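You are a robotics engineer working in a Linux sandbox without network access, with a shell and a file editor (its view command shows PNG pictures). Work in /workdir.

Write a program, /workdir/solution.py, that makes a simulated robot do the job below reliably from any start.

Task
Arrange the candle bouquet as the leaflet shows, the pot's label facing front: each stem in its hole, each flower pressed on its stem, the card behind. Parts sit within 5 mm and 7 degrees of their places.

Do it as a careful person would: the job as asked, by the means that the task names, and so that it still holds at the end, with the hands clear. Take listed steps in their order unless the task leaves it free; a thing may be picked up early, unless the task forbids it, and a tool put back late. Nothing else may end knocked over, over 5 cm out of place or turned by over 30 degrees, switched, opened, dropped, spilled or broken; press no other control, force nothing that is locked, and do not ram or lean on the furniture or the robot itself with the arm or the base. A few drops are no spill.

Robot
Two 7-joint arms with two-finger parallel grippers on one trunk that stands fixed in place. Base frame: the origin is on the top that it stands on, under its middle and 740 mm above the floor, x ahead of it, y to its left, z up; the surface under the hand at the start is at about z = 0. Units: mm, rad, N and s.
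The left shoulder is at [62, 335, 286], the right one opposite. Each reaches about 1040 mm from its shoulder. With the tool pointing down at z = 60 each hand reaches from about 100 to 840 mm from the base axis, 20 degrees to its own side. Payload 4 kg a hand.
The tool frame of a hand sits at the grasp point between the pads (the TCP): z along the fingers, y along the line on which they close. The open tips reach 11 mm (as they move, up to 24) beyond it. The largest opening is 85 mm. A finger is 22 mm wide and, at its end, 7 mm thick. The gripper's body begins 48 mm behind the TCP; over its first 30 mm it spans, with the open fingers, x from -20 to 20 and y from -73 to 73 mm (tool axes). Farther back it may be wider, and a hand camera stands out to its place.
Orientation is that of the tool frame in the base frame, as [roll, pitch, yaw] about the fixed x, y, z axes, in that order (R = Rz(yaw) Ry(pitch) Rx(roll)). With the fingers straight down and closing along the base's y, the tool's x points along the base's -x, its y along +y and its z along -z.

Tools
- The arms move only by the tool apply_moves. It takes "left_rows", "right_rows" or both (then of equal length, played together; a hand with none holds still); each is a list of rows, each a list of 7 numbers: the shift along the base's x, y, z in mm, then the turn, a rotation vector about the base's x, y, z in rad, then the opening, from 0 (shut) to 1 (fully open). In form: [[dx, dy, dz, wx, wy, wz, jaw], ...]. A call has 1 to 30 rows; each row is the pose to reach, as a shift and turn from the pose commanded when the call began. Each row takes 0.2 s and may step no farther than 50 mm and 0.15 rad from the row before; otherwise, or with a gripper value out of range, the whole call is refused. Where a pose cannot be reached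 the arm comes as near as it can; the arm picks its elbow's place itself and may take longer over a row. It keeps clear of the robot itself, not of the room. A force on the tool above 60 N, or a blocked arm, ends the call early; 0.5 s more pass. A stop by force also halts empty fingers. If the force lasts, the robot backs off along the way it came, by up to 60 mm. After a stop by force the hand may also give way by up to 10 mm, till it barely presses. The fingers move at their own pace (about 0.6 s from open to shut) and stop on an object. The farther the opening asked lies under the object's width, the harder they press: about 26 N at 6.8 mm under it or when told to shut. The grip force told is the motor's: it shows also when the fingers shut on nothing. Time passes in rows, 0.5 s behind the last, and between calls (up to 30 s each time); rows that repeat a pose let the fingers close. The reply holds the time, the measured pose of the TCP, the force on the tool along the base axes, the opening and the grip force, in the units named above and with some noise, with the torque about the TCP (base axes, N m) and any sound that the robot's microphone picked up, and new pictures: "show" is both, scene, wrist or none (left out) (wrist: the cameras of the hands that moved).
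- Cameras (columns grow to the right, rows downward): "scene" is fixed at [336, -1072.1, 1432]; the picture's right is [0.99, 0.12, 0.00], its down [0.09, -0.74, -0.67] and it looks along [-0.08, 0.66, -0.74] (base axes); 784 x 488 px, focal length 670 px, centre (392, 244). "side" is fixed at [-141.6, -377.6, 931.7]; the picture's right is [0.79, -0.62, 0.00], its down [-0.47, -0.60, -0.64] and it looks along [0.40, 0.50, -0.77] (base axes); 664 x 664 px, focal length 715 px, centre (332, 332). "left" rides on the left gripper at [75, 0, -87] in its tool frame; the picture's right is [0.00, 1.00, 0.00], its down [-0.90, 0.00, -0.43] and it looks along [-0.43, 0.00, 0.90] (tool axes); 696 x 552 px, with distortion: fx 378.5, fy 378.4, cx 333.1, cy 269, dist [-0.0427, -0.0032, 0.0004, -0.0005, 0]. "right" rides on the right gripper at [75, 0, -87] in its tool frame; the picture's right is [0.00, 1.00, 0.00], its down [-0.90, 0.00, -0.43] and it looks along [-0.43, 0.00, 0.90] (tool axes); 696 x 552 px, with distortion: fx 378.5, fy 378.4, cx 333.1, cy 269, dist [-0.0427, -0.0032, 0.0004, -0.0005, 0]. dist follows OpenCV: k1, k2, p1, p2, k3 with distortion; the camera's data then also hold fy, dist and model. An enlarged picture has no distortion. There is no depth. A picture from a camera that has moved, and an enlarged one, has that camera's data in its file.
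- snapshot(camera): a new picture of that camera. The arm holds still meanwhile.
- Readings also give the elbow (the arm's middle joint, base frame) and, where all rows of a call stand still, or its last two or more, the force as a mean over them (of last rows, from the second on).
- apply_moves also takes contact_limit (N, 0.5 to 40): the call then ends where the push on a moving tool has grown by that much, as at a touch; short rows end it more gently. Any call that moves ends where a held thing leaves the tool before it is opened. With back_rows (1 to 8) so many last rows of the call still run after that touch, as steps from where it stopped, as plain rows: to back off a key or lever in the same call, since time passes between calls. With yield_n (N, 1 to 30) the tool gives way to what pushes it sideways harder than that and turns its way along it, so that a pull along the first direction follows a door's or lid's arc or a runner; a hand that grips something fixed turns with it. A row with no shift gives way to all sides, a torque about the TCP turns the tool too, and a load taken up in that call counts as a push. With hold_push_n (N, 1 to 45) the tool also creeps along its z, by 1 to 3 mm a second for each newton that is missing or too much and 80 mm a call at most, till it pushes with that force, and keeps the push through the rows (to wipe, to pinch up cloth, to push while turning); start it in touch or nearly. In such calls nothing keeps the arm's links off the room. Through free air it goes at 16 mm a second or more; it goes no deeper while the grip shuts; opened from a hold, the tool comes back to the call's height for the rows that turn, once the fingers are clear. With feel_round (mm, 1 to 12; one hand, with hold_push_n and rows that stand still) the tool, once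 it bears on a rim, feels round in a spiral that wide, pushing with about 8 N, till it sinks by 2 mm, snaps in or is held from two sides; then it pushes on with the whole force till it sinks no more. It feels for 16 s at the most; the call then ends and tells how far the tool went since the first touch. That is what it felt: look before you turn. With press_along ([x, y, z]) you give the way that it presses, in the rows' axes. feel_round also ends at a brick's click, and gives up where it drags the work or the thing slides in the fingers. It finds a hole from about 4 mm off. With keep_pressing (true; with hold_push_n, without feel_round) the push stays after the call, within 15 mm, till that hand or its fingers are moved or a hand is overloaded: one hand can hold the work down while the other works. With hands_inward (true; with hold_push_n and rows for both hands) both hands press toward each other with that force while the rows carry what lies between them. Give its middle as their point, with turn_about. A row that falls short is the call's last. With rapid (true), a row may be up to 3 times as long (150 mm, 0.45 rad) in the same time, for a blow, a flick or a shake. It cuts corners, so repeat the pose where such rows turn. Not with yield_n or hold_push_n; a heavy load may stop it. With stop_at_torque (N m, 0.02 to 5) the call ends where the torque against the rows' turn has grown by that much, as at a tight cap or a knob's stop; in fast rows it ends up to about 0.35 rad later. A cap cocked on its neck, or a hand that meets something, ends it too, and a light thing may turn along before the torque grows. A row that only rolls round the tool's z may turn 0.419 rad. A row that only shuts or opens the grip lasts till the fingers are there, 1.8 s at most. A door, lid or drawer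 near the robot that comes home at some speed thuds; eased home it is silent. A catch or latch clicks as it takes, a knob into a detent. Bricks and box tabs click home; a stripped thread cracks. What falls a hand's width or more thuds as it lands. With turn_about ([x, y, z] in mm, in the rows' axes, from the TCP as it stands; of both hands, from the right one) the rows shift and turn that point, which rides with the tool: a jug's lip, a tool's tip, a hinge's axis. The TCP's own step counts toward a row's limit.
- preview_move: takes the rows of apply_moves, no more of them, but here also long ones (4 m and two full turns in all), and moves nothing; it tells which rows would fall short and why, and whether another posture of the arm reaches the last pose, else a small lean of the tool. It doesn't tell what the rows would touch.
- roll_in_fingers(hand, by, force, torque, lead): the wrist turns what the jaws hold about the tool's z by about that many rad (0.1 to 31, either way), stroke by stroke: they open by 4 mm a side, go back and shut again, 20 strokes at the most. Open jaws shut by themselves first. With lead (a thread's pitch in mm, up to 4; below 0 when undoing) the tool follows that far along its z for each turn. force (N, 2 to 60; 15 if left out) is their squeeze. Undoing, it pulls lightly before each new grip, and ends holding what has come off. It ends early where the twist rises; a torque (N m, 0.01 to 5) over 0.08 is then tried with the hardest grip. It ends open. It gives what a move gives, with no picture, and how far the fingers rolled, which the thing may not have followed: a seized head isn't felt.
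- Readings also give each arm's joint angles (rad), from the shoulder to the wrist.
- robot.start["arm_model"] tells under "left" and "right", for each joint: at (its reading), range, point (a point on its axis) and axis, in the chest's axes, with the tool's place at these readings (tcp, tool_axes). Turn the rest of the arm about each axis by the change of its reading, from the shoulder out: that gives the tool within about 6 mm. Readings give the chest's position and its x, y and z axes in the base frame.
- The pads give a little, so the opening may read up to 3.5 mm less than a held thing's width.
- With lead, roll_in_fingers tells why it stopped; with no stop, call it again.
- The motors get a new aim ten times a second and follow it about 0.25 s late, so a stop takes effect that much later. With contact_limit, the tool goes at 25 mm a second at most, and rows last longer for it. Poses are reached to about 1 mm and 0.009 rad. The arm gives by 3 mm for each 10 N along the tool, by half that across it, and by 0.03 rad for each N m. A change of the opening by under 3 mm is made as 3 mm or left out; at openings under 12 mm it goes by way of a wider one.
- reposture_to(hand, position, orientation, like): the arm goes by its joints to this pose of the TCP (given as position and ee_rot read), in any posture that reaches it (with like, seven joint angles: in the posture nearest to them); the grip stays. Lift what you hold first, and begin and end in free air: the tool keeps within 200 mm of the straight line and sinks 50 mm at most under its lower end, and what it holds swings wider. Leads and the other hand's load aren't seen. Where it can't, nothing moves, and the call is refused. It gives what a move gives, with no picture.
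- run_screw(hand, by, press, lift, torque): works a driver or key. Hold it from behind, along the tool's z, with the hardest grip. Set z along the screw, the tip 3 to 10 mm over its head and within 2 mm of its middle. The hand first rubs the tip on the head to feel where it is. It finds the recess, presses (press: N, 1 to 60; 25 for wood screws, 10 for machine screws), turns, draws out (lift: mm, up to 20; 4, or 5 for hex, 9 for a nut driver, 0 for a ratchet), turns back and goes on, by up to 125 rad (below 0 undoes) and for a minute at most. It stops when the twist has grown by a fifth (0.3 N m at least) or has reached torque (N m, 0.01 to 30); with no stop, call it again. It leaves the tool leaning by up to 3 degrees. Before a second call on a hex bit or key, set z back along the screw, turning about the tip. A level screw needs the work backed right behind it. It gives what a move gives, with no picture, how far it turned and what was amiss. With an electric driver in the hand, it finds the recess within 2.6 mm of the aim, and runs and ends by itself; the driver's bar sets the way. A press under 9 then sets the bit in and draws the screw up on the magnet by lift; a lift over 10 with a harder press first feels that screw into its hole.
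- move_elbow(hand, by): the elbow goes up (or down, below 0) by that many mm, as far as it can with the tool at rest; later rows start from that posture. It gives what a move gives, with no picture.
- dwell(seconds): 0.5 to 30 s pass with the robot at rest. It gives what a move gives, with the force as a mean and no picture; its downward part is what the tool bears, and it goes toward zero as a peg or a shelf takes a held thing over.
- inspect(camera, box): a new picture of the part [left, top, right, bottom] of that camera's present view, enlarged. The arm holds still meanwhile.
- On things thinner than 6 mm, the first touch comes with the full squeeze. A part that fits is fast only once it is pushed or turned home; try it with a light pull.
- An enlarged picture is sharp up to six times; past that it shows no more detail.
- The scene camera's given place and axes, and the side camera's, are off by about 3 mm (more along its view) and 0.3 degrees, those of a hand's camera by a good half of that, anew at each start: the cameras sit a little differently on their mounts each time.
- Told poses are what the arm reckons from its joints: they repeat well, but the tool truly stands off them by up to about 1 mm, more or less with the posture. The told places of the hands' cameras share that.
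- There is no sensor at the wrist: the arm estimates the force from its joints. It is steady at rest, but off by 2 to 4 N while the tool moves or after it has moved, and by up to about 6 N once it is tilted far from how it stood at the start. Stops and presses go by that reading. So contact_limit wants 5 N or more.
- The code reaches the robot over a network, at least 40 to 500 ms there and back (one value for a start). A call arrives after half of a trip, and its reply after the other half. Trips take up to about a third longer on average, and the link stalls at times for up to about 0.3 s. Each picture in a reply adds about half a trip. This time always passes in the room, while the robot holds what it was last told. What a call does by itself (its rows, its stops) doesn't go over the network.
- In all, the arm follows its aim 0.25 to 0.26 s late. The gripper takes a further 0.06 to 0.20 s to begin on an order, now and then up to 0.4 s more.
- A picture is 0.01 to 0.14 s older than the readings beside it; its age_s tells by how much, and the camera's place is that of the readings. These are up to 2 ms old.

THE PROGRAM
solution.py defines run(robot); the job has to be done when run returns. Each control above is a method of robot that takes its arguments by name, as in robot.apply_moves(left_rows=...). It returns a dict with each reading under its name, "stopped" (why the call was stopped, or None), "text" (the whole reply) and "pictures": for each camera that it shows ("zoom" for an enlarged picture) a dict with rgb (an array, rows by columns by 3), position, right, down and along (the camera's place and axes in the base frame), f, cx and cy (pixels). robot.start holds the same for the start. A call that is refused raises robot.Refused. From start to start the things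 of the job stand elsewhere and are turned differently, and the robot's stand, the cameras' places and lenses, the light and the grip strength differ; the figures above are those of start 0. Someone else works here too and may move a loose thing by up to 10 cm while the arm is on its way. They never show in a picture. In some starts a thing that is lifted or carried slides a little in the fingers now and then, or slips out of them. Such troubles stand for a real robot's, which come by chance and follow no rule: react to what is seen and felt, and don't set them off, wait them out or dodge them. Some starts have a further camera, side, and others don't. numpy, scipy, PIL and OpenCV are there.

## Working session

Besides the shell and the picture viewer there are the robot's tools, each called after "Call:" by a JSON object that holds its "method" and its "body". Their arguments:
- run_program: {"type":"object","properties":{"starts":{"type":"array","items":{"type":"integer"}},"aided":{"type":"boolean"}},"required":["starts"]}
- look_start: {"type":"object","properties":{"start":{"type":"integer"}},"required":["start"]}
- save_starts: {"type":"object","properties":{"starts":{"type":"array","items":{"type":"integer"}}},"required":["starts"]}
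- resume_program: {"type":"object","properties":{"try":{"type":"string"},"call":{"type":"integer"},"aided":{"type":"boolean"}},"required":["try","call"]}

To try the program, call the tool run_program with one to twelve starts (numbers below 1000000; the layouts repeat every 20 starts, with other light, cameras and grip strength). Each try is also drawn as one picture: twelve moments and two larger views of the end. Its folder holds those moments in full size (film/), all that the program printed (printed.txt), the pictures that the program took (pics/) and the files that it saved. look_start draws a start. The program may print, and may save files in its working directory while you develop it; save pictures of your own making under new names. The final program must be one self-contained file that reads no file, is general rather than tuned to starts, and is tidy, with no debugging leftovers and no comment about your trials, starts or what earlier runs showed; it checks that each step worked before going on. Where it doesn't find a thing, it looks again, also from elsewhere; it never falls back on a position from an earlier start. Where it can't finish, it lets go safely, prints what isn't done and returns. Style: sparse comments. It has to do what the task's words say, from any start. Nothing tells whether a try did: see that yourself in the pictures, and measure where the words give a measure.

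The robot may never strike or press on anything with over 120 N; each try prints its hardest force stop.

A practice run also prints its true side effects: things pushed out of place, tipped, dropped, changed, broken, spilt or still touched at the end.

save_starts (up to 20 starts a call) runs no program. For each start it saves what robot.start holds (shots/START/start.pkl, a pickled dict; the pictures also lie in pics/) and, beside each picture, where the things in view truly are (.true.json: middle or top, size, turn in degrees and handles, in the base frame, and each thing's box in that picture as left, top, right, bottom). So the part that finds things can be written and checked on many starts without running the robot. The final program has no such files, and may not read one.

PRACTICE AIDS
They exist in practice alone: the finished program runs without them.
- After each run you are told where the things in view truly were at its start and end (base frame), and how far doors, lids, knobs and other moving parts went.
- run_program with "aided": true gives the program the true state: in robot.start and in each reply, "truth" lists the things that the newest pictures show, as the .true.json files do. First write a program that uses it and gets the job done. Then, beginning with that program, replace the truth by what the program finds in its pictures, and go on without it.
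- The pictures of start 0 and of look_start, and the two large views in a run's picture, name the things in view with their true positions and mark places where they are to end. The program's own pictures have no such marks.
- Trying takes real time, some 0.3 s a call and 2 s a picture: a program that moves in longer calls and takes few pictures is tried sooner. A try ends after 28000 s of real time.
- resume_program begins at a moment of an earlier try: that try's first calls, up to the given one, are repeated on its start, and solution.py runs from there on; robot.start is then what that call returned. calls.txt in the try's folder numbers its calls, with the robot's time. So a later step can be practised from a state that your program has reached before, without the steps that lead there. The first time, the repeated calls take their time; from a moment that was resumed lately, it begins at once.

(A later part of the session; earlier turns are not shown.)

View /workdir/dev/scene0.png

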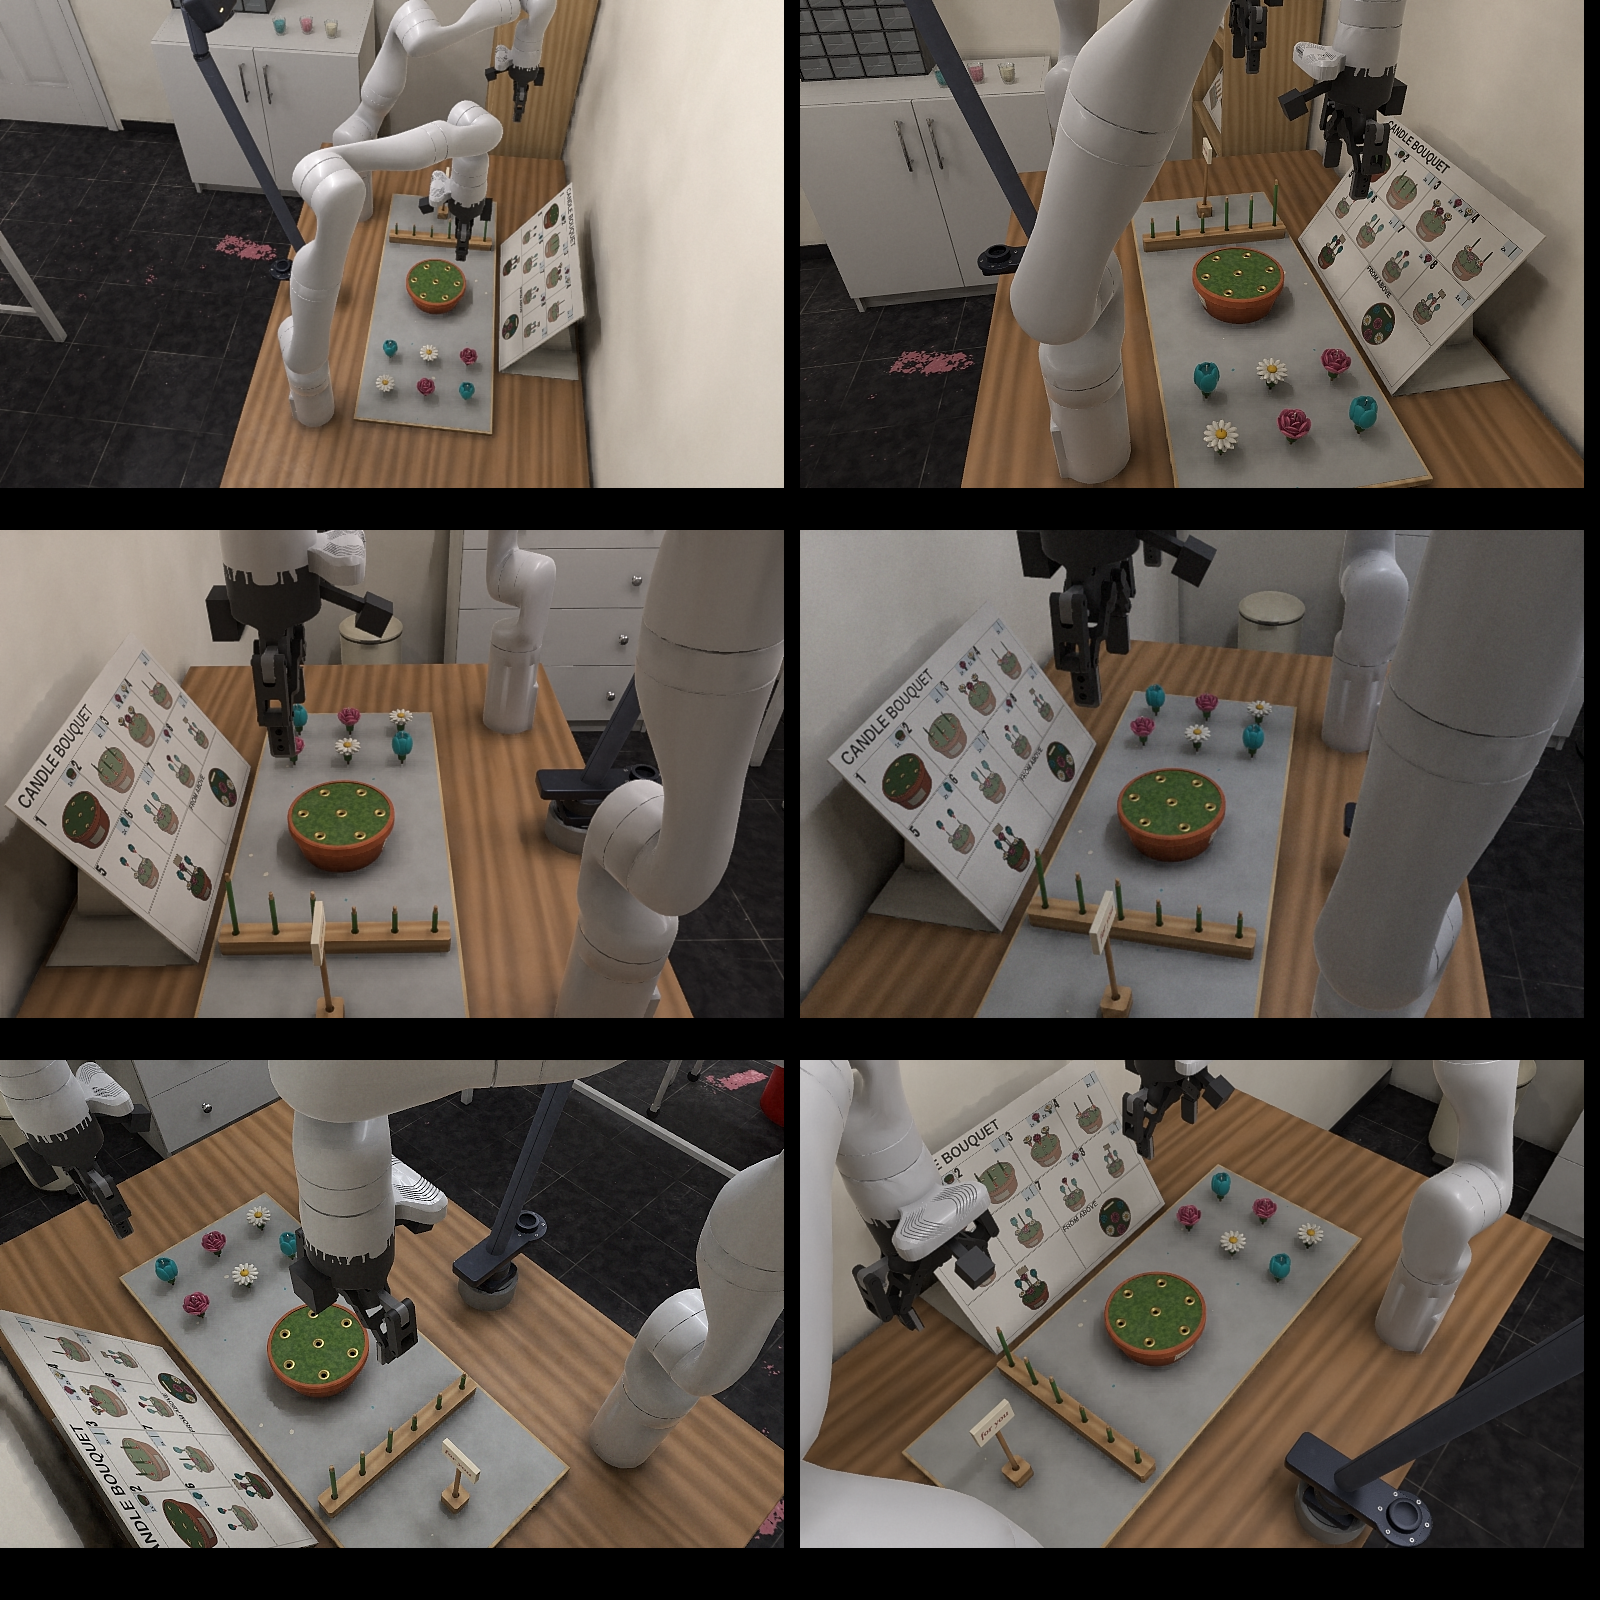

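View /workdir/dev/scene1.png

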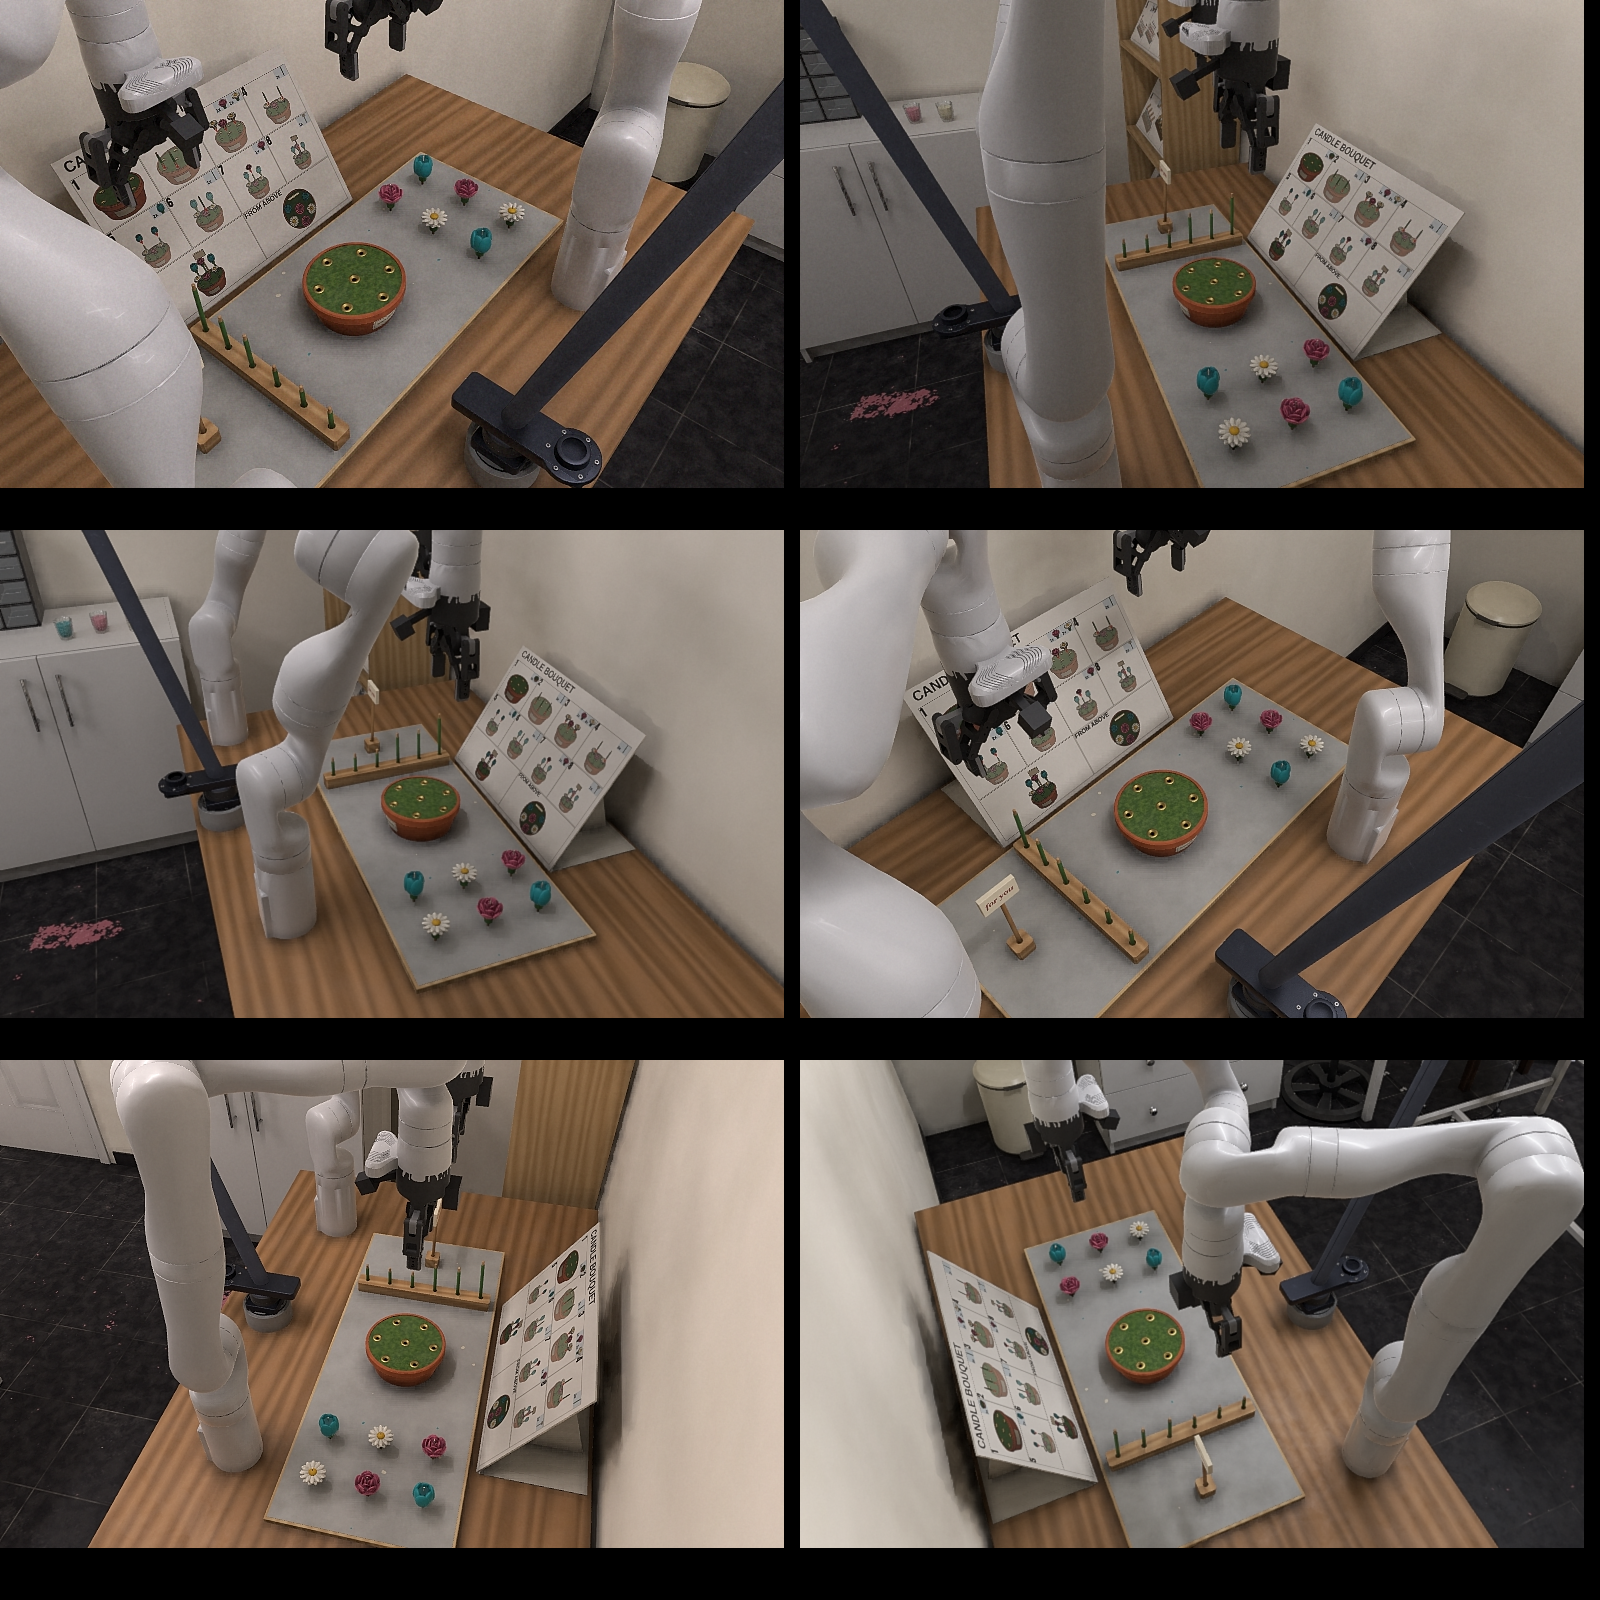

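```bash
cd /workdir; cat > dev/lib0.py <<'E'
import numpy as np, pickle
from scipy.spatial.transform import Rotation as Rot
from PIL import Image
DOWN = np.diag([-1., 1., -1.])
CAM = np.array([75., 0, -87])
def Rz(a): return Rot.from_euler('z', a, degrees=True).as_matrix()
def Ry(a): return Rot.from_euler('y', a, degrees=True).as_matrix()
def Rx(a): return Rot.from_euler('x', a, degrees=True).as_matrix()
class A:
    def __init__(s, robot):
        s.r = robot; s.last = robot.start; s.jaw = {h: min(1, robot.start[h+'_finger_gap']/85) for h in ('left','right')}; s.n=0
    def pose(s, h):
        return np.array(s.last[h+'_position']), Rot.from_euler('xyz', s.last[h+'_ee_rot']).as_matrix()
    def rows(s, h, rows, **k):
        s.last = s.r.apply_moves(**{h+'_rows': [list(map(float, r)) for r in rows]}, **k)
        if s.last['stopped']: print('STOP', s.last['stopped'])
        return s.last
    def go(s, h, p, R=None, jaw=None, step=45, **k):
        p0, R0 = s.pose(h)
        if R is None: R = R0
        if jaw is not None: s.jaw[h] = jaw
        d = np.array(p, float)-p0; w = Rot.from_matrix(R@R0.T).as_rotvec()
        n = int(max(1, np.ceil(np.linalg.norm(d)/step), np.ceil(np.linalg.norm(w)/.14)))
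        r = s.rows(h, [[*(d*i/n), *(w*i/n), s.jaw[h]] for i in range(1, n+1)], **k)
        p1,R1 = s.pose(h)
        print('go', h, np.round(p,1), 'err', np.round(p1-p,1), np.round(np.degrees(Rot.from_matrix(R1@R.T).as_rotvec()),2), 'F', r[h+'_ft_force'], 'gap', r[h+'_finger_gap'], r[h+'_grip_force'], 'q', r[h+'_joint angles'])
        return r
    def snap(s, cam, name, box=None):
        r = s.r.snapshot(camera=cam) if box is None else s.r.inspect(camera=cam, box=box)
        pic = r['pictures'][cam if box is None else 'zoom']
        pickle.dump((pic, {k:v for k,v in r.items() if k!='pictures'}), open(name+'.pkl','wb'))
        Image.fromarray(pic['rgb']).save(name+'.png')
        return pic
E
cat dev/lib0.py > solution.py; cat >> solution.py <<'E'
def run(robot):
    a = A(robot)
    print(robot.start.get('truth'))
    R = Ry(-28.5) @ DOWN
    cam = np.array([585,30,133]) + 300*np.array([-.81,0,.59])
    a.go('right', cam - R@CAM, R)
    a.snap('right','leaf')
    for i,b in enumerate([[60,60,340,280],[330,60,610,280],[60,200,340,420],[330,200,610,420]]):
        a.snap('right',f'leaf_z{i}',b)
    print(a.last['text'])
    R = Ry(25.5) @ DOWN
    a.go('right', np.array([315,30,330]) - R@CAM, R)
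    a.snap('right','pot')
    a.snap('right','pot_z',[180,120,490,420])
    a.go('right', np.array([315,-220,330]) - R@CAM, R)
    a.snap('right','fl')
    R = Ry(-40) @ DOWN
    a.go('right', [200,-175,200], R)
    a.go('right', [220,-175,140], R)
    a.snap('right','fl2')
E
```

```text
(no output)
```

Call:
{"method": "run_program", "body": {"starts": [0], "aided": true}}

```text
start 0: the program ran to its end; ended at 20 s after 14 calls; force stops 0; side effects: none; picture: runs/002_start0/film.png
truly, at the start (base frame, mm): long stem middle [438.0, 220.0, 78.0], turned -90.0 degrees; medium stem middle [339.0, 221.0, 63.0], turned -90.0 degrees; medium stem middle [389.0, 221.0, 63.0], turned -90.0 degrees; short stem middle [240.0, 220.0, 48.0], turned -90.0 degrees; short stem middle [190.0, 220.0, 48.0], turned -90.0 degrees; short stem middle [290.0, 220.0, 48.0], turned -90.0 degrees; card pick middle [317.0, 329.0, 98.0], turned -90.0 degrees; wax rose middle [315.0, -270.0, 49.0], turned -90.0 degrees; wax tulip middle [410.0, -270.0, 51.0], turned -90.0 degrees; wax tulip middle [220.0, -175.0, 51.0], turned -90.0 degrees; wax daisy middle [220.0, -270.0, 45.0], turned -90.0 degrees; wax rose middle [410.0, -175.0, 49.0], turned -90.0 degrees; wax daisy middle [315.0, -175.0, 45.0], turned -90.0 degrees; flower pot middle [315.0, 30.0, 44.0], turned -90.0 degrees; bouquet leaflet middle [585.0, 30.0, 133.0], turned -90.0 degrees; pale work board middle [315.0, 30.0, 19.0], turned -90.0 degrees
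truly, at the end (base frame, mm): long stem middle [438.0, 220.0, 78.0], turned -90.0 degrees; medium stem middle [339.0, 221.0, 63.0], turned -90.0 degrees; medium stem middle [389.0, 221.0, 63.0], turned -90.0 degrees; short stem middle [240.0, 220.0, 48.0], turned -90.0 degrees; short stem middle [190.0, 220.0, 48.0], turned -90.0 degrees; short stem middle [290.0, 220.0, 48.0], turned -90.0 degrees; card pick middle [317.0, 329.0, 98.0], turned -90.0 degrees; wax rose middle [315.0, -270.0, 49.0], turned -90.0 degrees; wax tulip middle [410.0, -270.0, 51.0], turned -90.0 degrees; wax tulip middle [220.0, -175.0, 51.0], turned -90.0 degrees; wax daisy middle [220.0, -270.0, 45.0], turned -90.0 degrees; wax rose middle [410.0, -175.0, 49.0], turned -90.0 degrees; wax daisy middle [315.0, -175.0, 45.0], turned -90.0 degrees; flower pot middle [315.0, 30.0, 44.0], turned -90.0 degrees; pale work board middle [315.0, 30.0, 19.0], turned -90.0 degrees; bouquet leaflet middle [585.0, 30.0, 133.0], turned -90.0 degrees
'name': 'wax tulip', 'centre': [220.0, -175.0, 51.0], 'size': [35.0, 35.0, 54.0], 'yaw': -90.0, 'tilt': 0, 'foot_top_z': [24.0, 78.0]}, {'name': 'wax daisy', 'centre': [220.0, -270.0, 45.0], 'size': [44.0, 44.0, 42.0], 'yaw': -90.0, 'tilt': 0, 'foot_top_z': [24.0, 66.0]}, {'name': 'wax rose', 'centre': [410.0, -175.0, 49.0], 'size': [43.0, 43.0, 49.0], 'yaw': -90.0, 'tilt': 0, 'foot_top_z': [24.0, 73.0]}, {'name': 'wax daisy', 'centre': [315.0, -175.0, 45.0], 'size': [44.0, 44.0, 42.0], 'yaw': -90.0, 'tilt': 0, 'foot_top_z': [24.0, 66.0]}, {'name': 'flower pot', 'centre': [315.0, 30.0, 44.0], 'size': [156.0, 156.0, 62.0], 'yaw': -90.0, 'tilt': 0, 'foot_top_z': [13.0, 75.0]}, {'name': 'bouquet leaflet', 'centre': [585.0, 30.0, 133.0], 'size': [420.0, 193.0, 265.0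], 'yaw': -90.0, 'tilt': 0, 'foot_top_z': [0.0, 265.0]}, {'name': 'pale work board', 'centre': [315.0, 30.0, 19.0], 'size': [760.0, 320.0, 38.0], 'yaw': -90.0, 'tilt': 0, 'foot_top_z': [0.0, 38.0]}]
go right [449.4  30.  269.3] err [-0.1 -0.3  0.6] [-0.28  0.31 -0.06] F [-2.0, -1.5, -0.4] gap 85.1 0.0 q [0.787, 0.386, -0.262, 1.641, 0.646, 0.958, 1.787]
clock: 1.6
left_position: [490.7, 431.7, 342.8]
left_ee_rot: [-3.141, 0.0, 3.14]
left_ft_force: [0.0, 0.0, 0.0]
left_torque: [-0.01, -0.01, 0.0]
left_finger_gap: 85.1
left_grip_force: 0.0
left_joint angles: [0.468, 0.45, 1.122, 1.389, -0.401, 1.546, -2.517]
left_elbow: [232.0, 252.8, 662.1]
right_position: [449.3, 29.7, 269.9]
right_ee_rot: [-3.136, 0.492, -3.14]
right_ft_force: [-2.0, -1.5, -0.4]
right_torque: [0.29, -0.09, 0.05]
right_finger_gap: 85.1
right_grip_force: 0.0
right_joint angles: [0.787, 0.386, -0.262, 1.641, 0.646, 0.958, 1.787]
right_elbow: [174.1, -223.1, 676.1]
right joints allow a turn about the tool's z of: [6.283, -1.396]
chest position: [0.0, 0.0, 285.8]
chest axes: [[1.0, 0.0, 0.0], [0.0, 1.0, 0.0], [0.0, 0.0, 1.0]]
go right [345.2  30.  219.2] err [-0.7 -0.2 -0.5] [ 0.29 -0.12 -0.05] F [0.4, -0.7, -0.6] gap 85.1 0.0 q [0.454, 0.717, -0.478, 1.283, -0.031, 1.491, 2.276]
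go right [ 345.2 -220.   219.2] err [ 1.   1.4 -0.3] [ 0.08 -0.29 -0.13] F [-0.7, -2.9, 0.0] gap 85.1 0.1 q [-0.058, 0.457, -0.45, 1.723, 0.03, 1.412, 2.738]
go right [ 200 -175  200] err [16.  -4.   3.4] [-0.14  7.46 -0.5 ] F [-2.4, -1.8, -1.5] gap 85.1 0.0 q [0.113, -0.38, -1.082, 2.531, 0.342, 0.613, 1.67]
go right [ 220 -175  140] err [-4.1 -3.7 63.3] [-0.05  7.46 -0.43] F [-2.7, -2.7, -1.3] gap 85.1 0.0 q [0.124, -0.374, -1.08, 2.531, 0.353, 0.614, 1.655]
```

```bash
cd /workdir; ls runs/002_start0 runs/002_start0/*/; cat runs/002_start0/calls.txt
```

```text
runs/002_start0:
calls.txt
film
film.png
fl.pkl
fl.png
fl2.pkl
fl2.png
leaf.pkl
leaf.png
leaf_z0.pkl
leaf_z0.png
leaf_z1.pkl
leaf_z1.png
leaf_z2.pkl
leaf_z2.png
leaf_z3.pkl
leaf_z3.png
pics
pot.pkl
pot.png
pot_z.pkl
pot_z.png
printed.txt
solution.py

runs/002_start0/film/:
00_0s.png
01_0s.png
02_5s.png
03_5s.png
04_5s.png
05_13s.png
06_13s.png
07_19s.png
08_19s.png
09_19s.png
10_20s.png
11_20s.png

runs/002_start0/pics/:
000_left.json
000_left.png
000_right.json
000_right.png
000_scene.json
000_scene.png
000_side.json
000_side.png
002_right.json
002_right.png
003_zoom.json
003_zoom.png
004_zoom.json
004_zoom.png
005_zoom.json
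005_zoom.png
006_zoom.json
006_zoom.png
009_right.json
009_right.png
010_zoom.json
010_zoom.png
013_right.json
013_right.png
017_right.json
017_right.png
1 1.6 s apply_moves
2 2.0 s snapshot
3 2.9 s inspect
4 3.8 s inspect
5 4.6 s inspect
6 5.5 s inspect
7 8.2 s apply_moves
8 8.6 s snapshot
9 9.5 s inspect
10 12.8 s apply_moves
11 13.2 s snapshot
12 16.9 s apply_moves
13 18.8 s apply_moves
14 19.3 s snapshot
```

```bash
cd /workdir/runs/002_start0; python3 -c "
from PIL import Image
for i in range(4): print(Image.open(f'leaf_z{i}.png').size)
ims=[Image.open(f'leaf_z{i}.png').rotate(180) for i in range(4)]
w,h=ims[0].size
W=Image.new('RGB',(2*w,2*h))
for i,im in enumerate(ims): W.paste(im,((1-i%2)*w,(1-i//2)*h))
W.save('../../dev/leafz.png')
Image.open('leaf.png').rotate(180).resize((1392,1104),Image.LANCZOS).save('../../dev/leaf.png')
"
```

```text
(696, 549)
(696, 549)
(696, 549)
(696, 549)
```

View /workdir/dev/leafz.png

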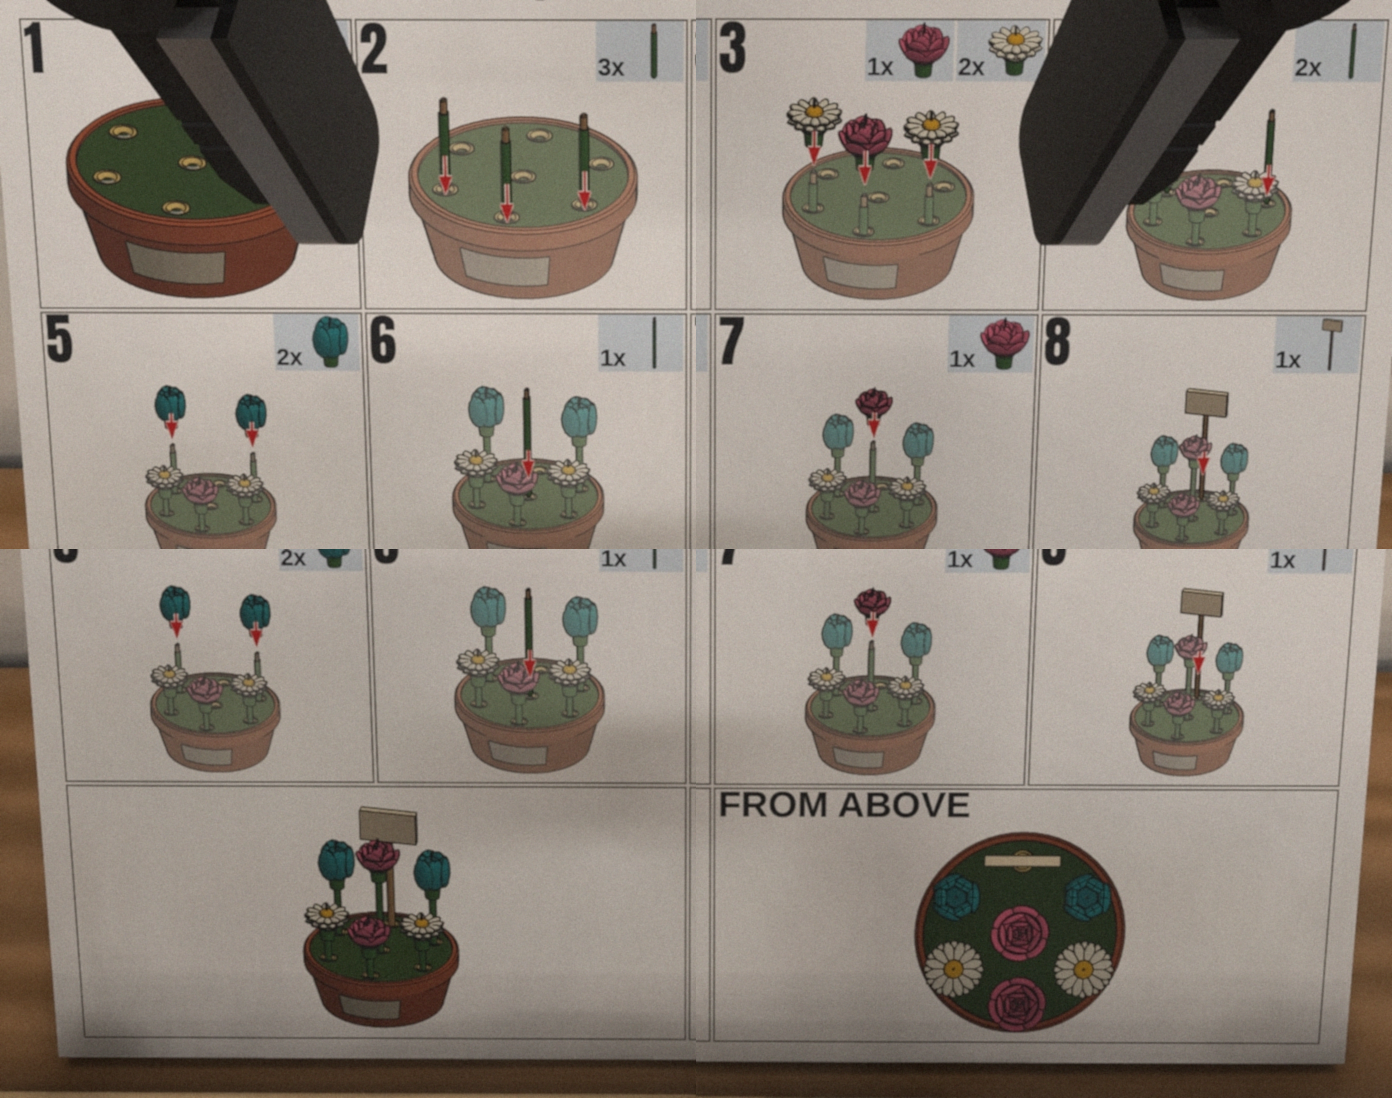

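View /workdir/dev/leaf.png

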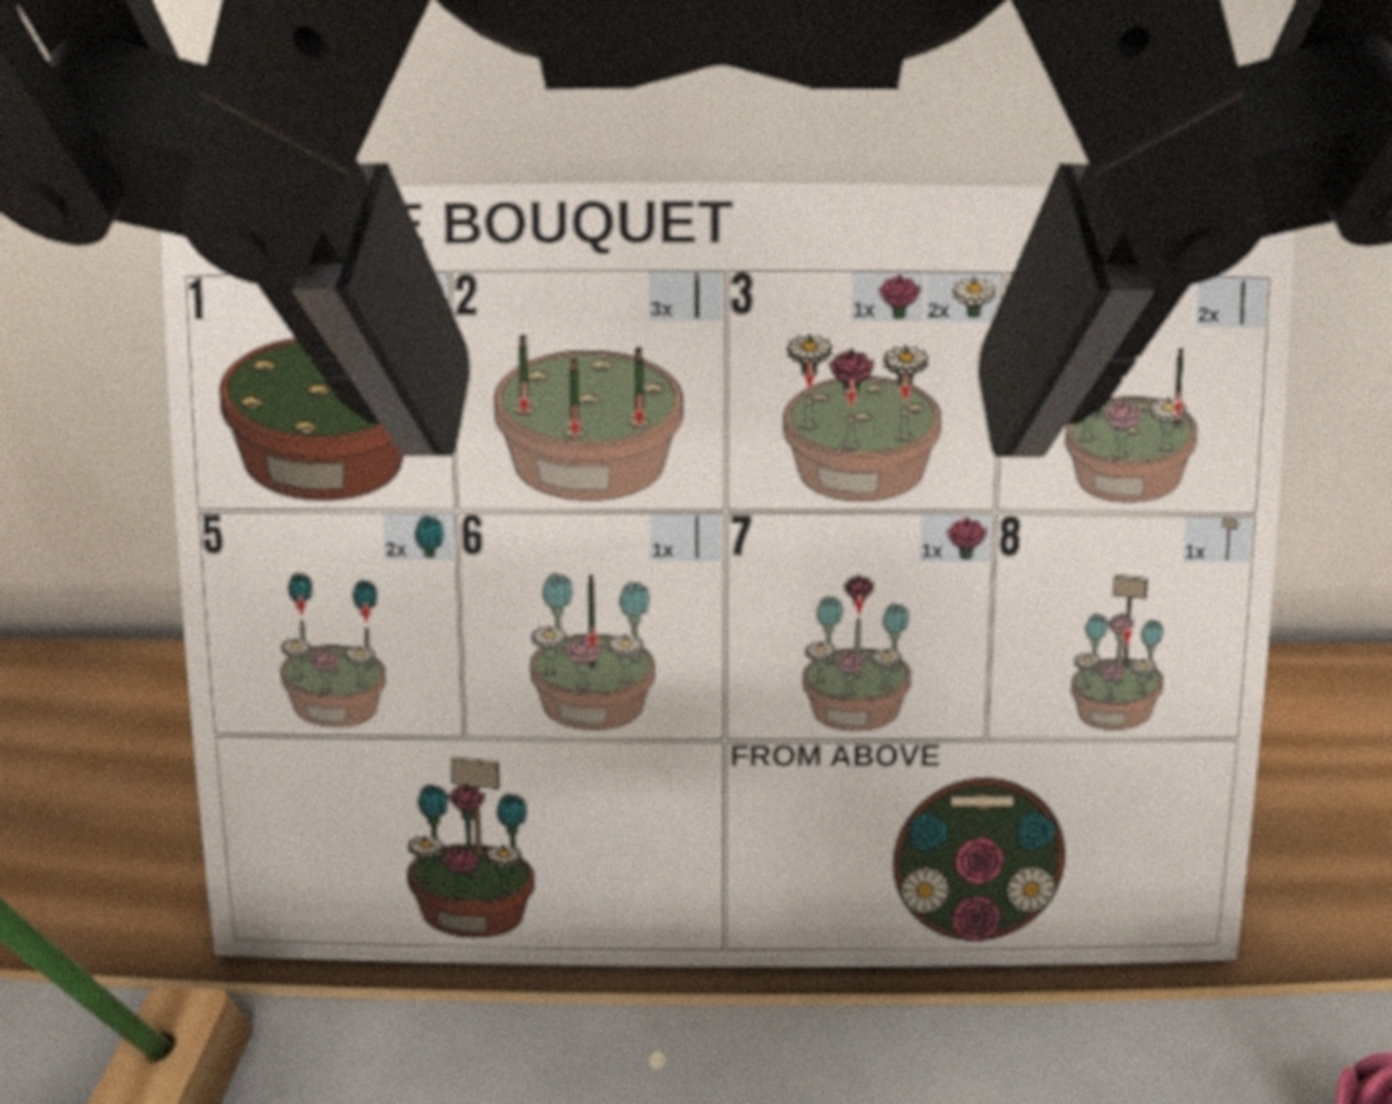

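```bash
cd /workdir; cat > dev/mont.py <<'E'
import sys
from PIL import Image
out=sys.argv[1]; cols=int(sys.argv[2]); sc=float(sys.argv[3])
ims=[Image.open(f).convert('RGB') for f in sys.argv[4:]]
ims=[i.resize((int(i.width*sc),int(i.height*sc)),Image.LANCZOS) for i in ims]
w=max(i.width for i in ims);h=max(i.height for i in ims)
W=Image.new('RGB',(cols*w,((len(ims)+cols-1)//cols)*h))
for i,im in enumerate(ims): W.paste(im,((i%cols)*w,(i//cols)*h))
W.save(out)
E
R=runs/002_start0; python3 dev/mont.py dev/m.png 2 1 $R/pot.png $R/pot_z.png $R/fl.png $R/fl2.png
```

```text
(no output)
```

View /workdir/dev/m.png

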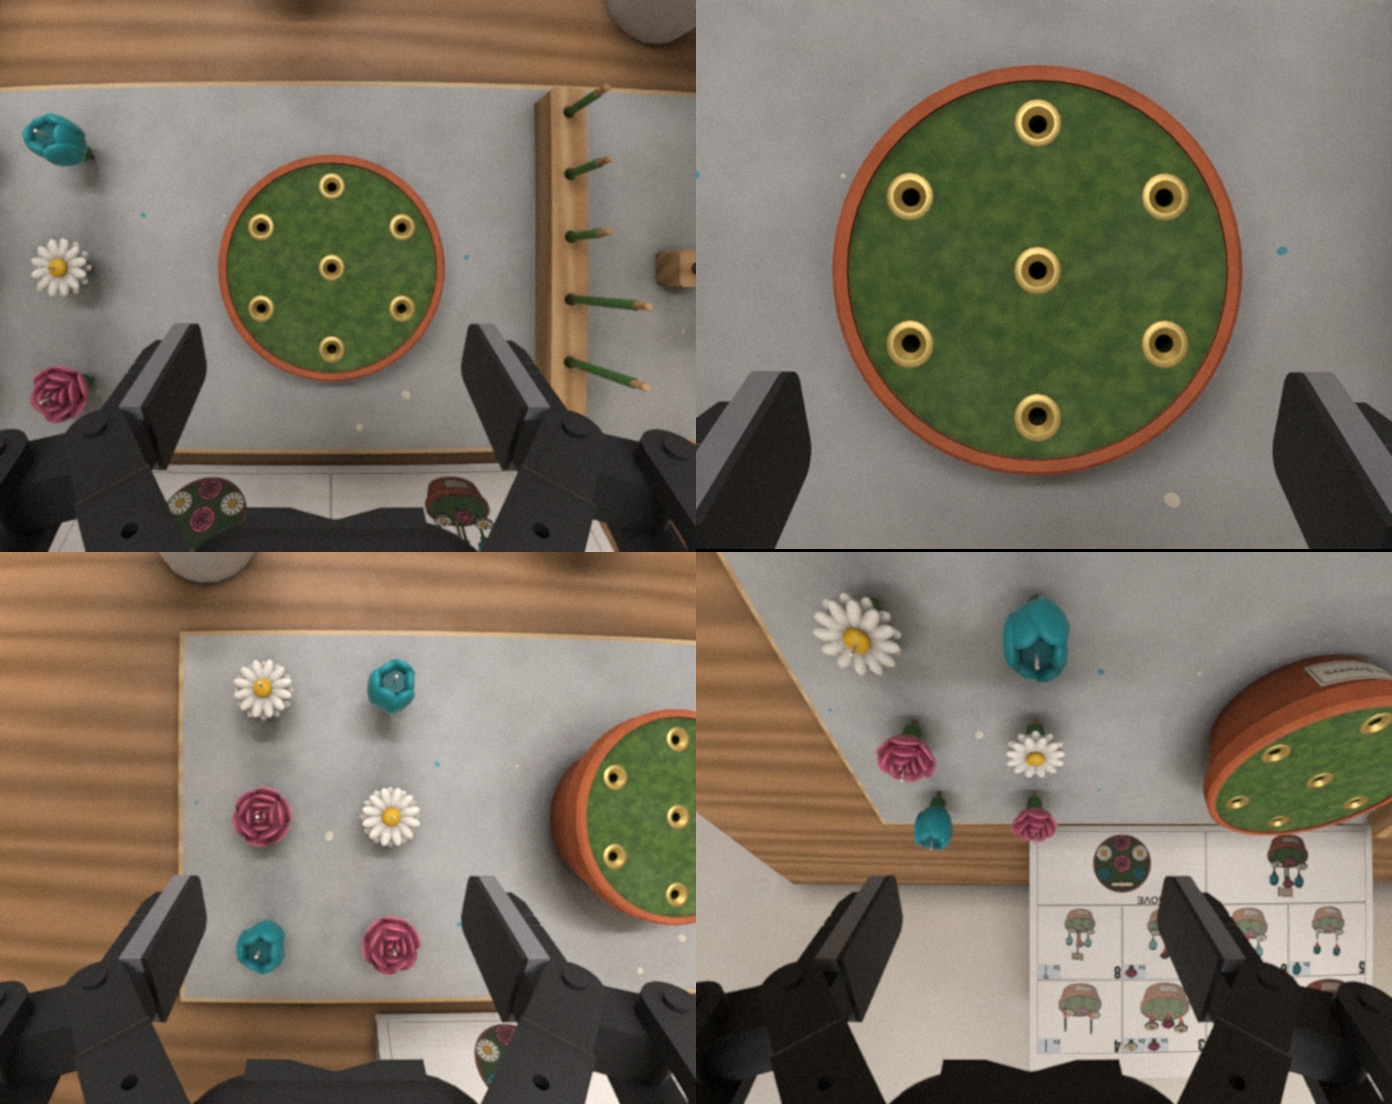

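```bash
cd /workdir; cat dev/lib0.py > solution.py; cat >> solution.py <<'E'
def proj(pic, P):
    d = np.array(P,float)-pic['position']
    z = d@pic['along']
    return pic['cx']+pic['f']*(d@pic['right'])/z, pic['cy']+pic['f']*(d@pic['down'])/z, pic['f']/z
def zoom(a, h, pic, P, half, name):
    u,v,s = proj(pic,P); r = max(half*s, 50)
    a.snap(h, name, [int(u-r*1.26), int(v-r), int(u+r*1.26), int(v+r)])
def run(robot):
    a = A(robot)
    R = Rz(90) @ Ry(-57) @ DOWN
    a.go('right', [340,-400,250], Rz(90)@DOWN)
    a.go('right', [340,-400,200], R)
    a.go('right', np.array([335,-500,75]) - R@CAM, R)
    pic=a.snap('right','side')
    for n,P in dict(rose=[315,-270,45],tulip=[410,-270,45],daisy=[220,-270,45]).items():
        zoom(a,'right',pic,P,40,n)
    R = Rz(-90) @ Ry(-57) @ DOWN
    a.go('left', [390,470,300], Rz(-90)@DOWN)
    a.go('left', [390,470,250], R)
    a.go('left', np.array([370,570,100]) - R@CAM, R)
    pic=a.snap('left','side2')
    for n,P in dict(st=[390,220,80],st2=[240,220,60],card=[317,329,100]).items():
        zoom(a,'left',pic,P,90,n)
    zoom(a,'left',pic,[438,220,135],10,'tip')
    a.go('left', [390,470,300], R)
    a.go('left', [290,329,300], DOWN)
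    pic=a.snap('left','top2')
    a.snap('side','cardz',[240,200,340,300])
E
```

```text
(no output)
```

Call:
{"method": "run_program", "body": {"starts": [0], "aided": true}}

```text
start 0: the program ran to its end; ended at 31 s after 19 calls; force stops 0; side effects: none; picture: runs/003_start0/film.png
truly, at the start (base frame, mm): long stem middle [438.0, 220.0, 78.0], turned -90.0 degrees; medium stem middle [339.0, 221.0, 63.0], turned -90.0 degrees; medium stem middle [389.0, 221.0, 63.0], turned -90.0 degrees; short stem middle [240.0, 220.0, 48.0], turned -90.0 degrees; short stem middle [190.0, 220.0, 48.0], turned -90.0 degrees; short stem middle [290.0, 220.0, 48.0], turned -90.0 degrees; card pick middle [317.0, 329.0, 98.0], turned -90.0 degrees; wax rose middle [315.0, -270.0, 49.0], turned -90.0 degrees; wax tulip middle [410.0, -270.0, 51.0], turned -90.0 degrees; wax tulip middle [220.0, -175.0, 51.0], turned -90.0 degrees; wax daisy middle [220.0, -270.0, 45.0], turned -90.0 degrees; wax rose middle [410.0, -175.0, 49.0], turned -90.0 degrees; wax daisy middle [315.0, -175.0, 45.0], turned -90.0 degrees; flower pot middle [315.0, 30.0, 44.0], turned -90.0 degrees; bouquet leaflet middle [585.0, 30.0, 133.0], turned -90.0 degrees; pale work board middle [315.0, 30.0, 19.0], turned -90.0 degrees
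truly, at the end (base frame, mm): long stem middle [438.0, 220.0, 78.0], turned -90.0 degrees; medium stem middle [339.0, 221.0, 63.0], turned -90.0 degrees; medium stem middle [389.0, 221.0, 63.0], turned -90.0 degrees; short stem middle [240.0, 220.0, 48.0], turned -90.0 degrees; short stem middle [190.0, 220.0, 48.0], turned -90.0 degrees; short stem middle [290.0, 220.0, 48.0], turned -90.0 degrees; card pick middle [317.0, 329.0, 98.0], turned -90.0 degrees; wax rose middle [315.0, -270.0, 49.0], turned -90.0 degrees; wax tulip middle [410.0, -270.0, 51.0], turned -90.0 degrees; wax tulip middle [220.0, -175.0, 51.0], turned -90.0 degrees; wax daisy middle [220.0, -270.0, 45.0], turned -90.0 degrees; wax rose middle [410.0, -175.0, 49.0], turned -90.0 degrees; wax daisy middle [315.0, -175.0, 45.0], turned -90.0 degrees; flower pot middle [315.0, 30.0, 44.0], turned -90.0 degrees; pale work board middle [315.0, 30.0, 19.0], turned -90.0 degrees
go right [ 340 -400  250] err [ 2.9 40.6 13.5] [ -0.11   0.1  -11.41] F [0.2, -1.3, 0.3] gap 85.1 0.0 q [-0.834, 1.244, -2.314, 1.99, 0.897, 2.047, 3.06]
go right [ 340 -400  200] err [ 1.7 39.8 59.4] [-53.31   5.32  -9.96] F [-1.4, -1.0, -1.2] gap 85.1 0.0 q [-0.852, 1.302, -2.368, 2.004, 0.901, 2.051, 3.063]
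go right [ 335.  -386.2   90.5] err [  5.1  24.9 156.7] [-49.55   4.86  -9.57] F [-1.5, -1.2, 0.6] gap 85.1 0.0 q [-0.866, 1.377, -2.417, 2.039, 0.916, 2.049, 3.061]
go left [390 470 300] err [-0.2 -0.3 -0.2] [-0.17 -0.09  0.01] F [1.0, 1.3, 0.2] gap 85.1 0.0 q [0.286, 0.161, 0.817, 1.756, -0.126, 1.279, -1.011]
STOP stopped in row 8 (left hand): the arm was blocked; the commanded pose is now the measured one
go left [390 470 250] err [ 1.3 -4.7 15. ] [ 7.59 -1.14 -0.52] F [2.2, -1.6, -1.6] gap 85.1 0.2 q [-0.428, 0.651, 0.682, 1.578, -0.726, 1.895, -0.297]
go left [370.  456.2 115.5] err [ 0.2  0.1 -0.6] [-0.18  0.2  -0.13] F [1.5, -2.0, -2.2] gap 85.1 0.1 q [-0.536, 0.967, 0.586, 1.698, -0.803, 1.717, -0.035]
go left [390 470 300] err [-1.2  1.   0.8] [ 0.51 -0.05  0.26] F [0.3, -1.1, -3.3] gap 85.1 0.1 q [-0.675, 0.63, 0.349, 1.485, -0.679, 1.955, -0.469]
go left [290 329 300] err [ 1.2 -1.  -0.1] [ 0.09 -0.63 -0.09] F [2.2, -0.4, 0.8] gap 85.1 0.0 q [-0.559, -0.187, -0.449, 2.026, -0.084, 1.274, -3.0]
```

```bash
cd /workdir; R=runs/003_start0; python3 dev/mont.py dev/m.png 3 0.75 $R/side2.png $R/st.png $R/st2.png $R/card.png $R/tip.png $R/cardz.png $R/top2.png $R/film/05*.png $R/film/06*.png; ls $R/film; cat $R/calls.txt | tr '\n' ';'
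```

```text
00_0s.png
01_0s.png
02_6s.png
03_6s.png
04_14s.png
05_14s.png
06_20s.png
07_20s.png
08_29s.png
09_29s.png
10_31s.png
11_31s.png
1 4.6 s apply_moves;2 6.5 s apply_moves;3 7.6 s apply_moves;4 8.1 s snapshot;5 8.9 s inspect;6 9.8 s inspect;7 10.6 s inspect;8 14.4 s apply_moves;9 17.0 s apply_moves;10 18.7 s apply_moves;11 19.1 s snapshot;12 20.0 s inspect;13 20.8 s inspect;14 21.7 s inspect;15 22.5 s inspect;16 24.8 s apply_moves;17 28.8 s apply_moves;18 29.3 s snapshot;19 30.1 s inspect;
```

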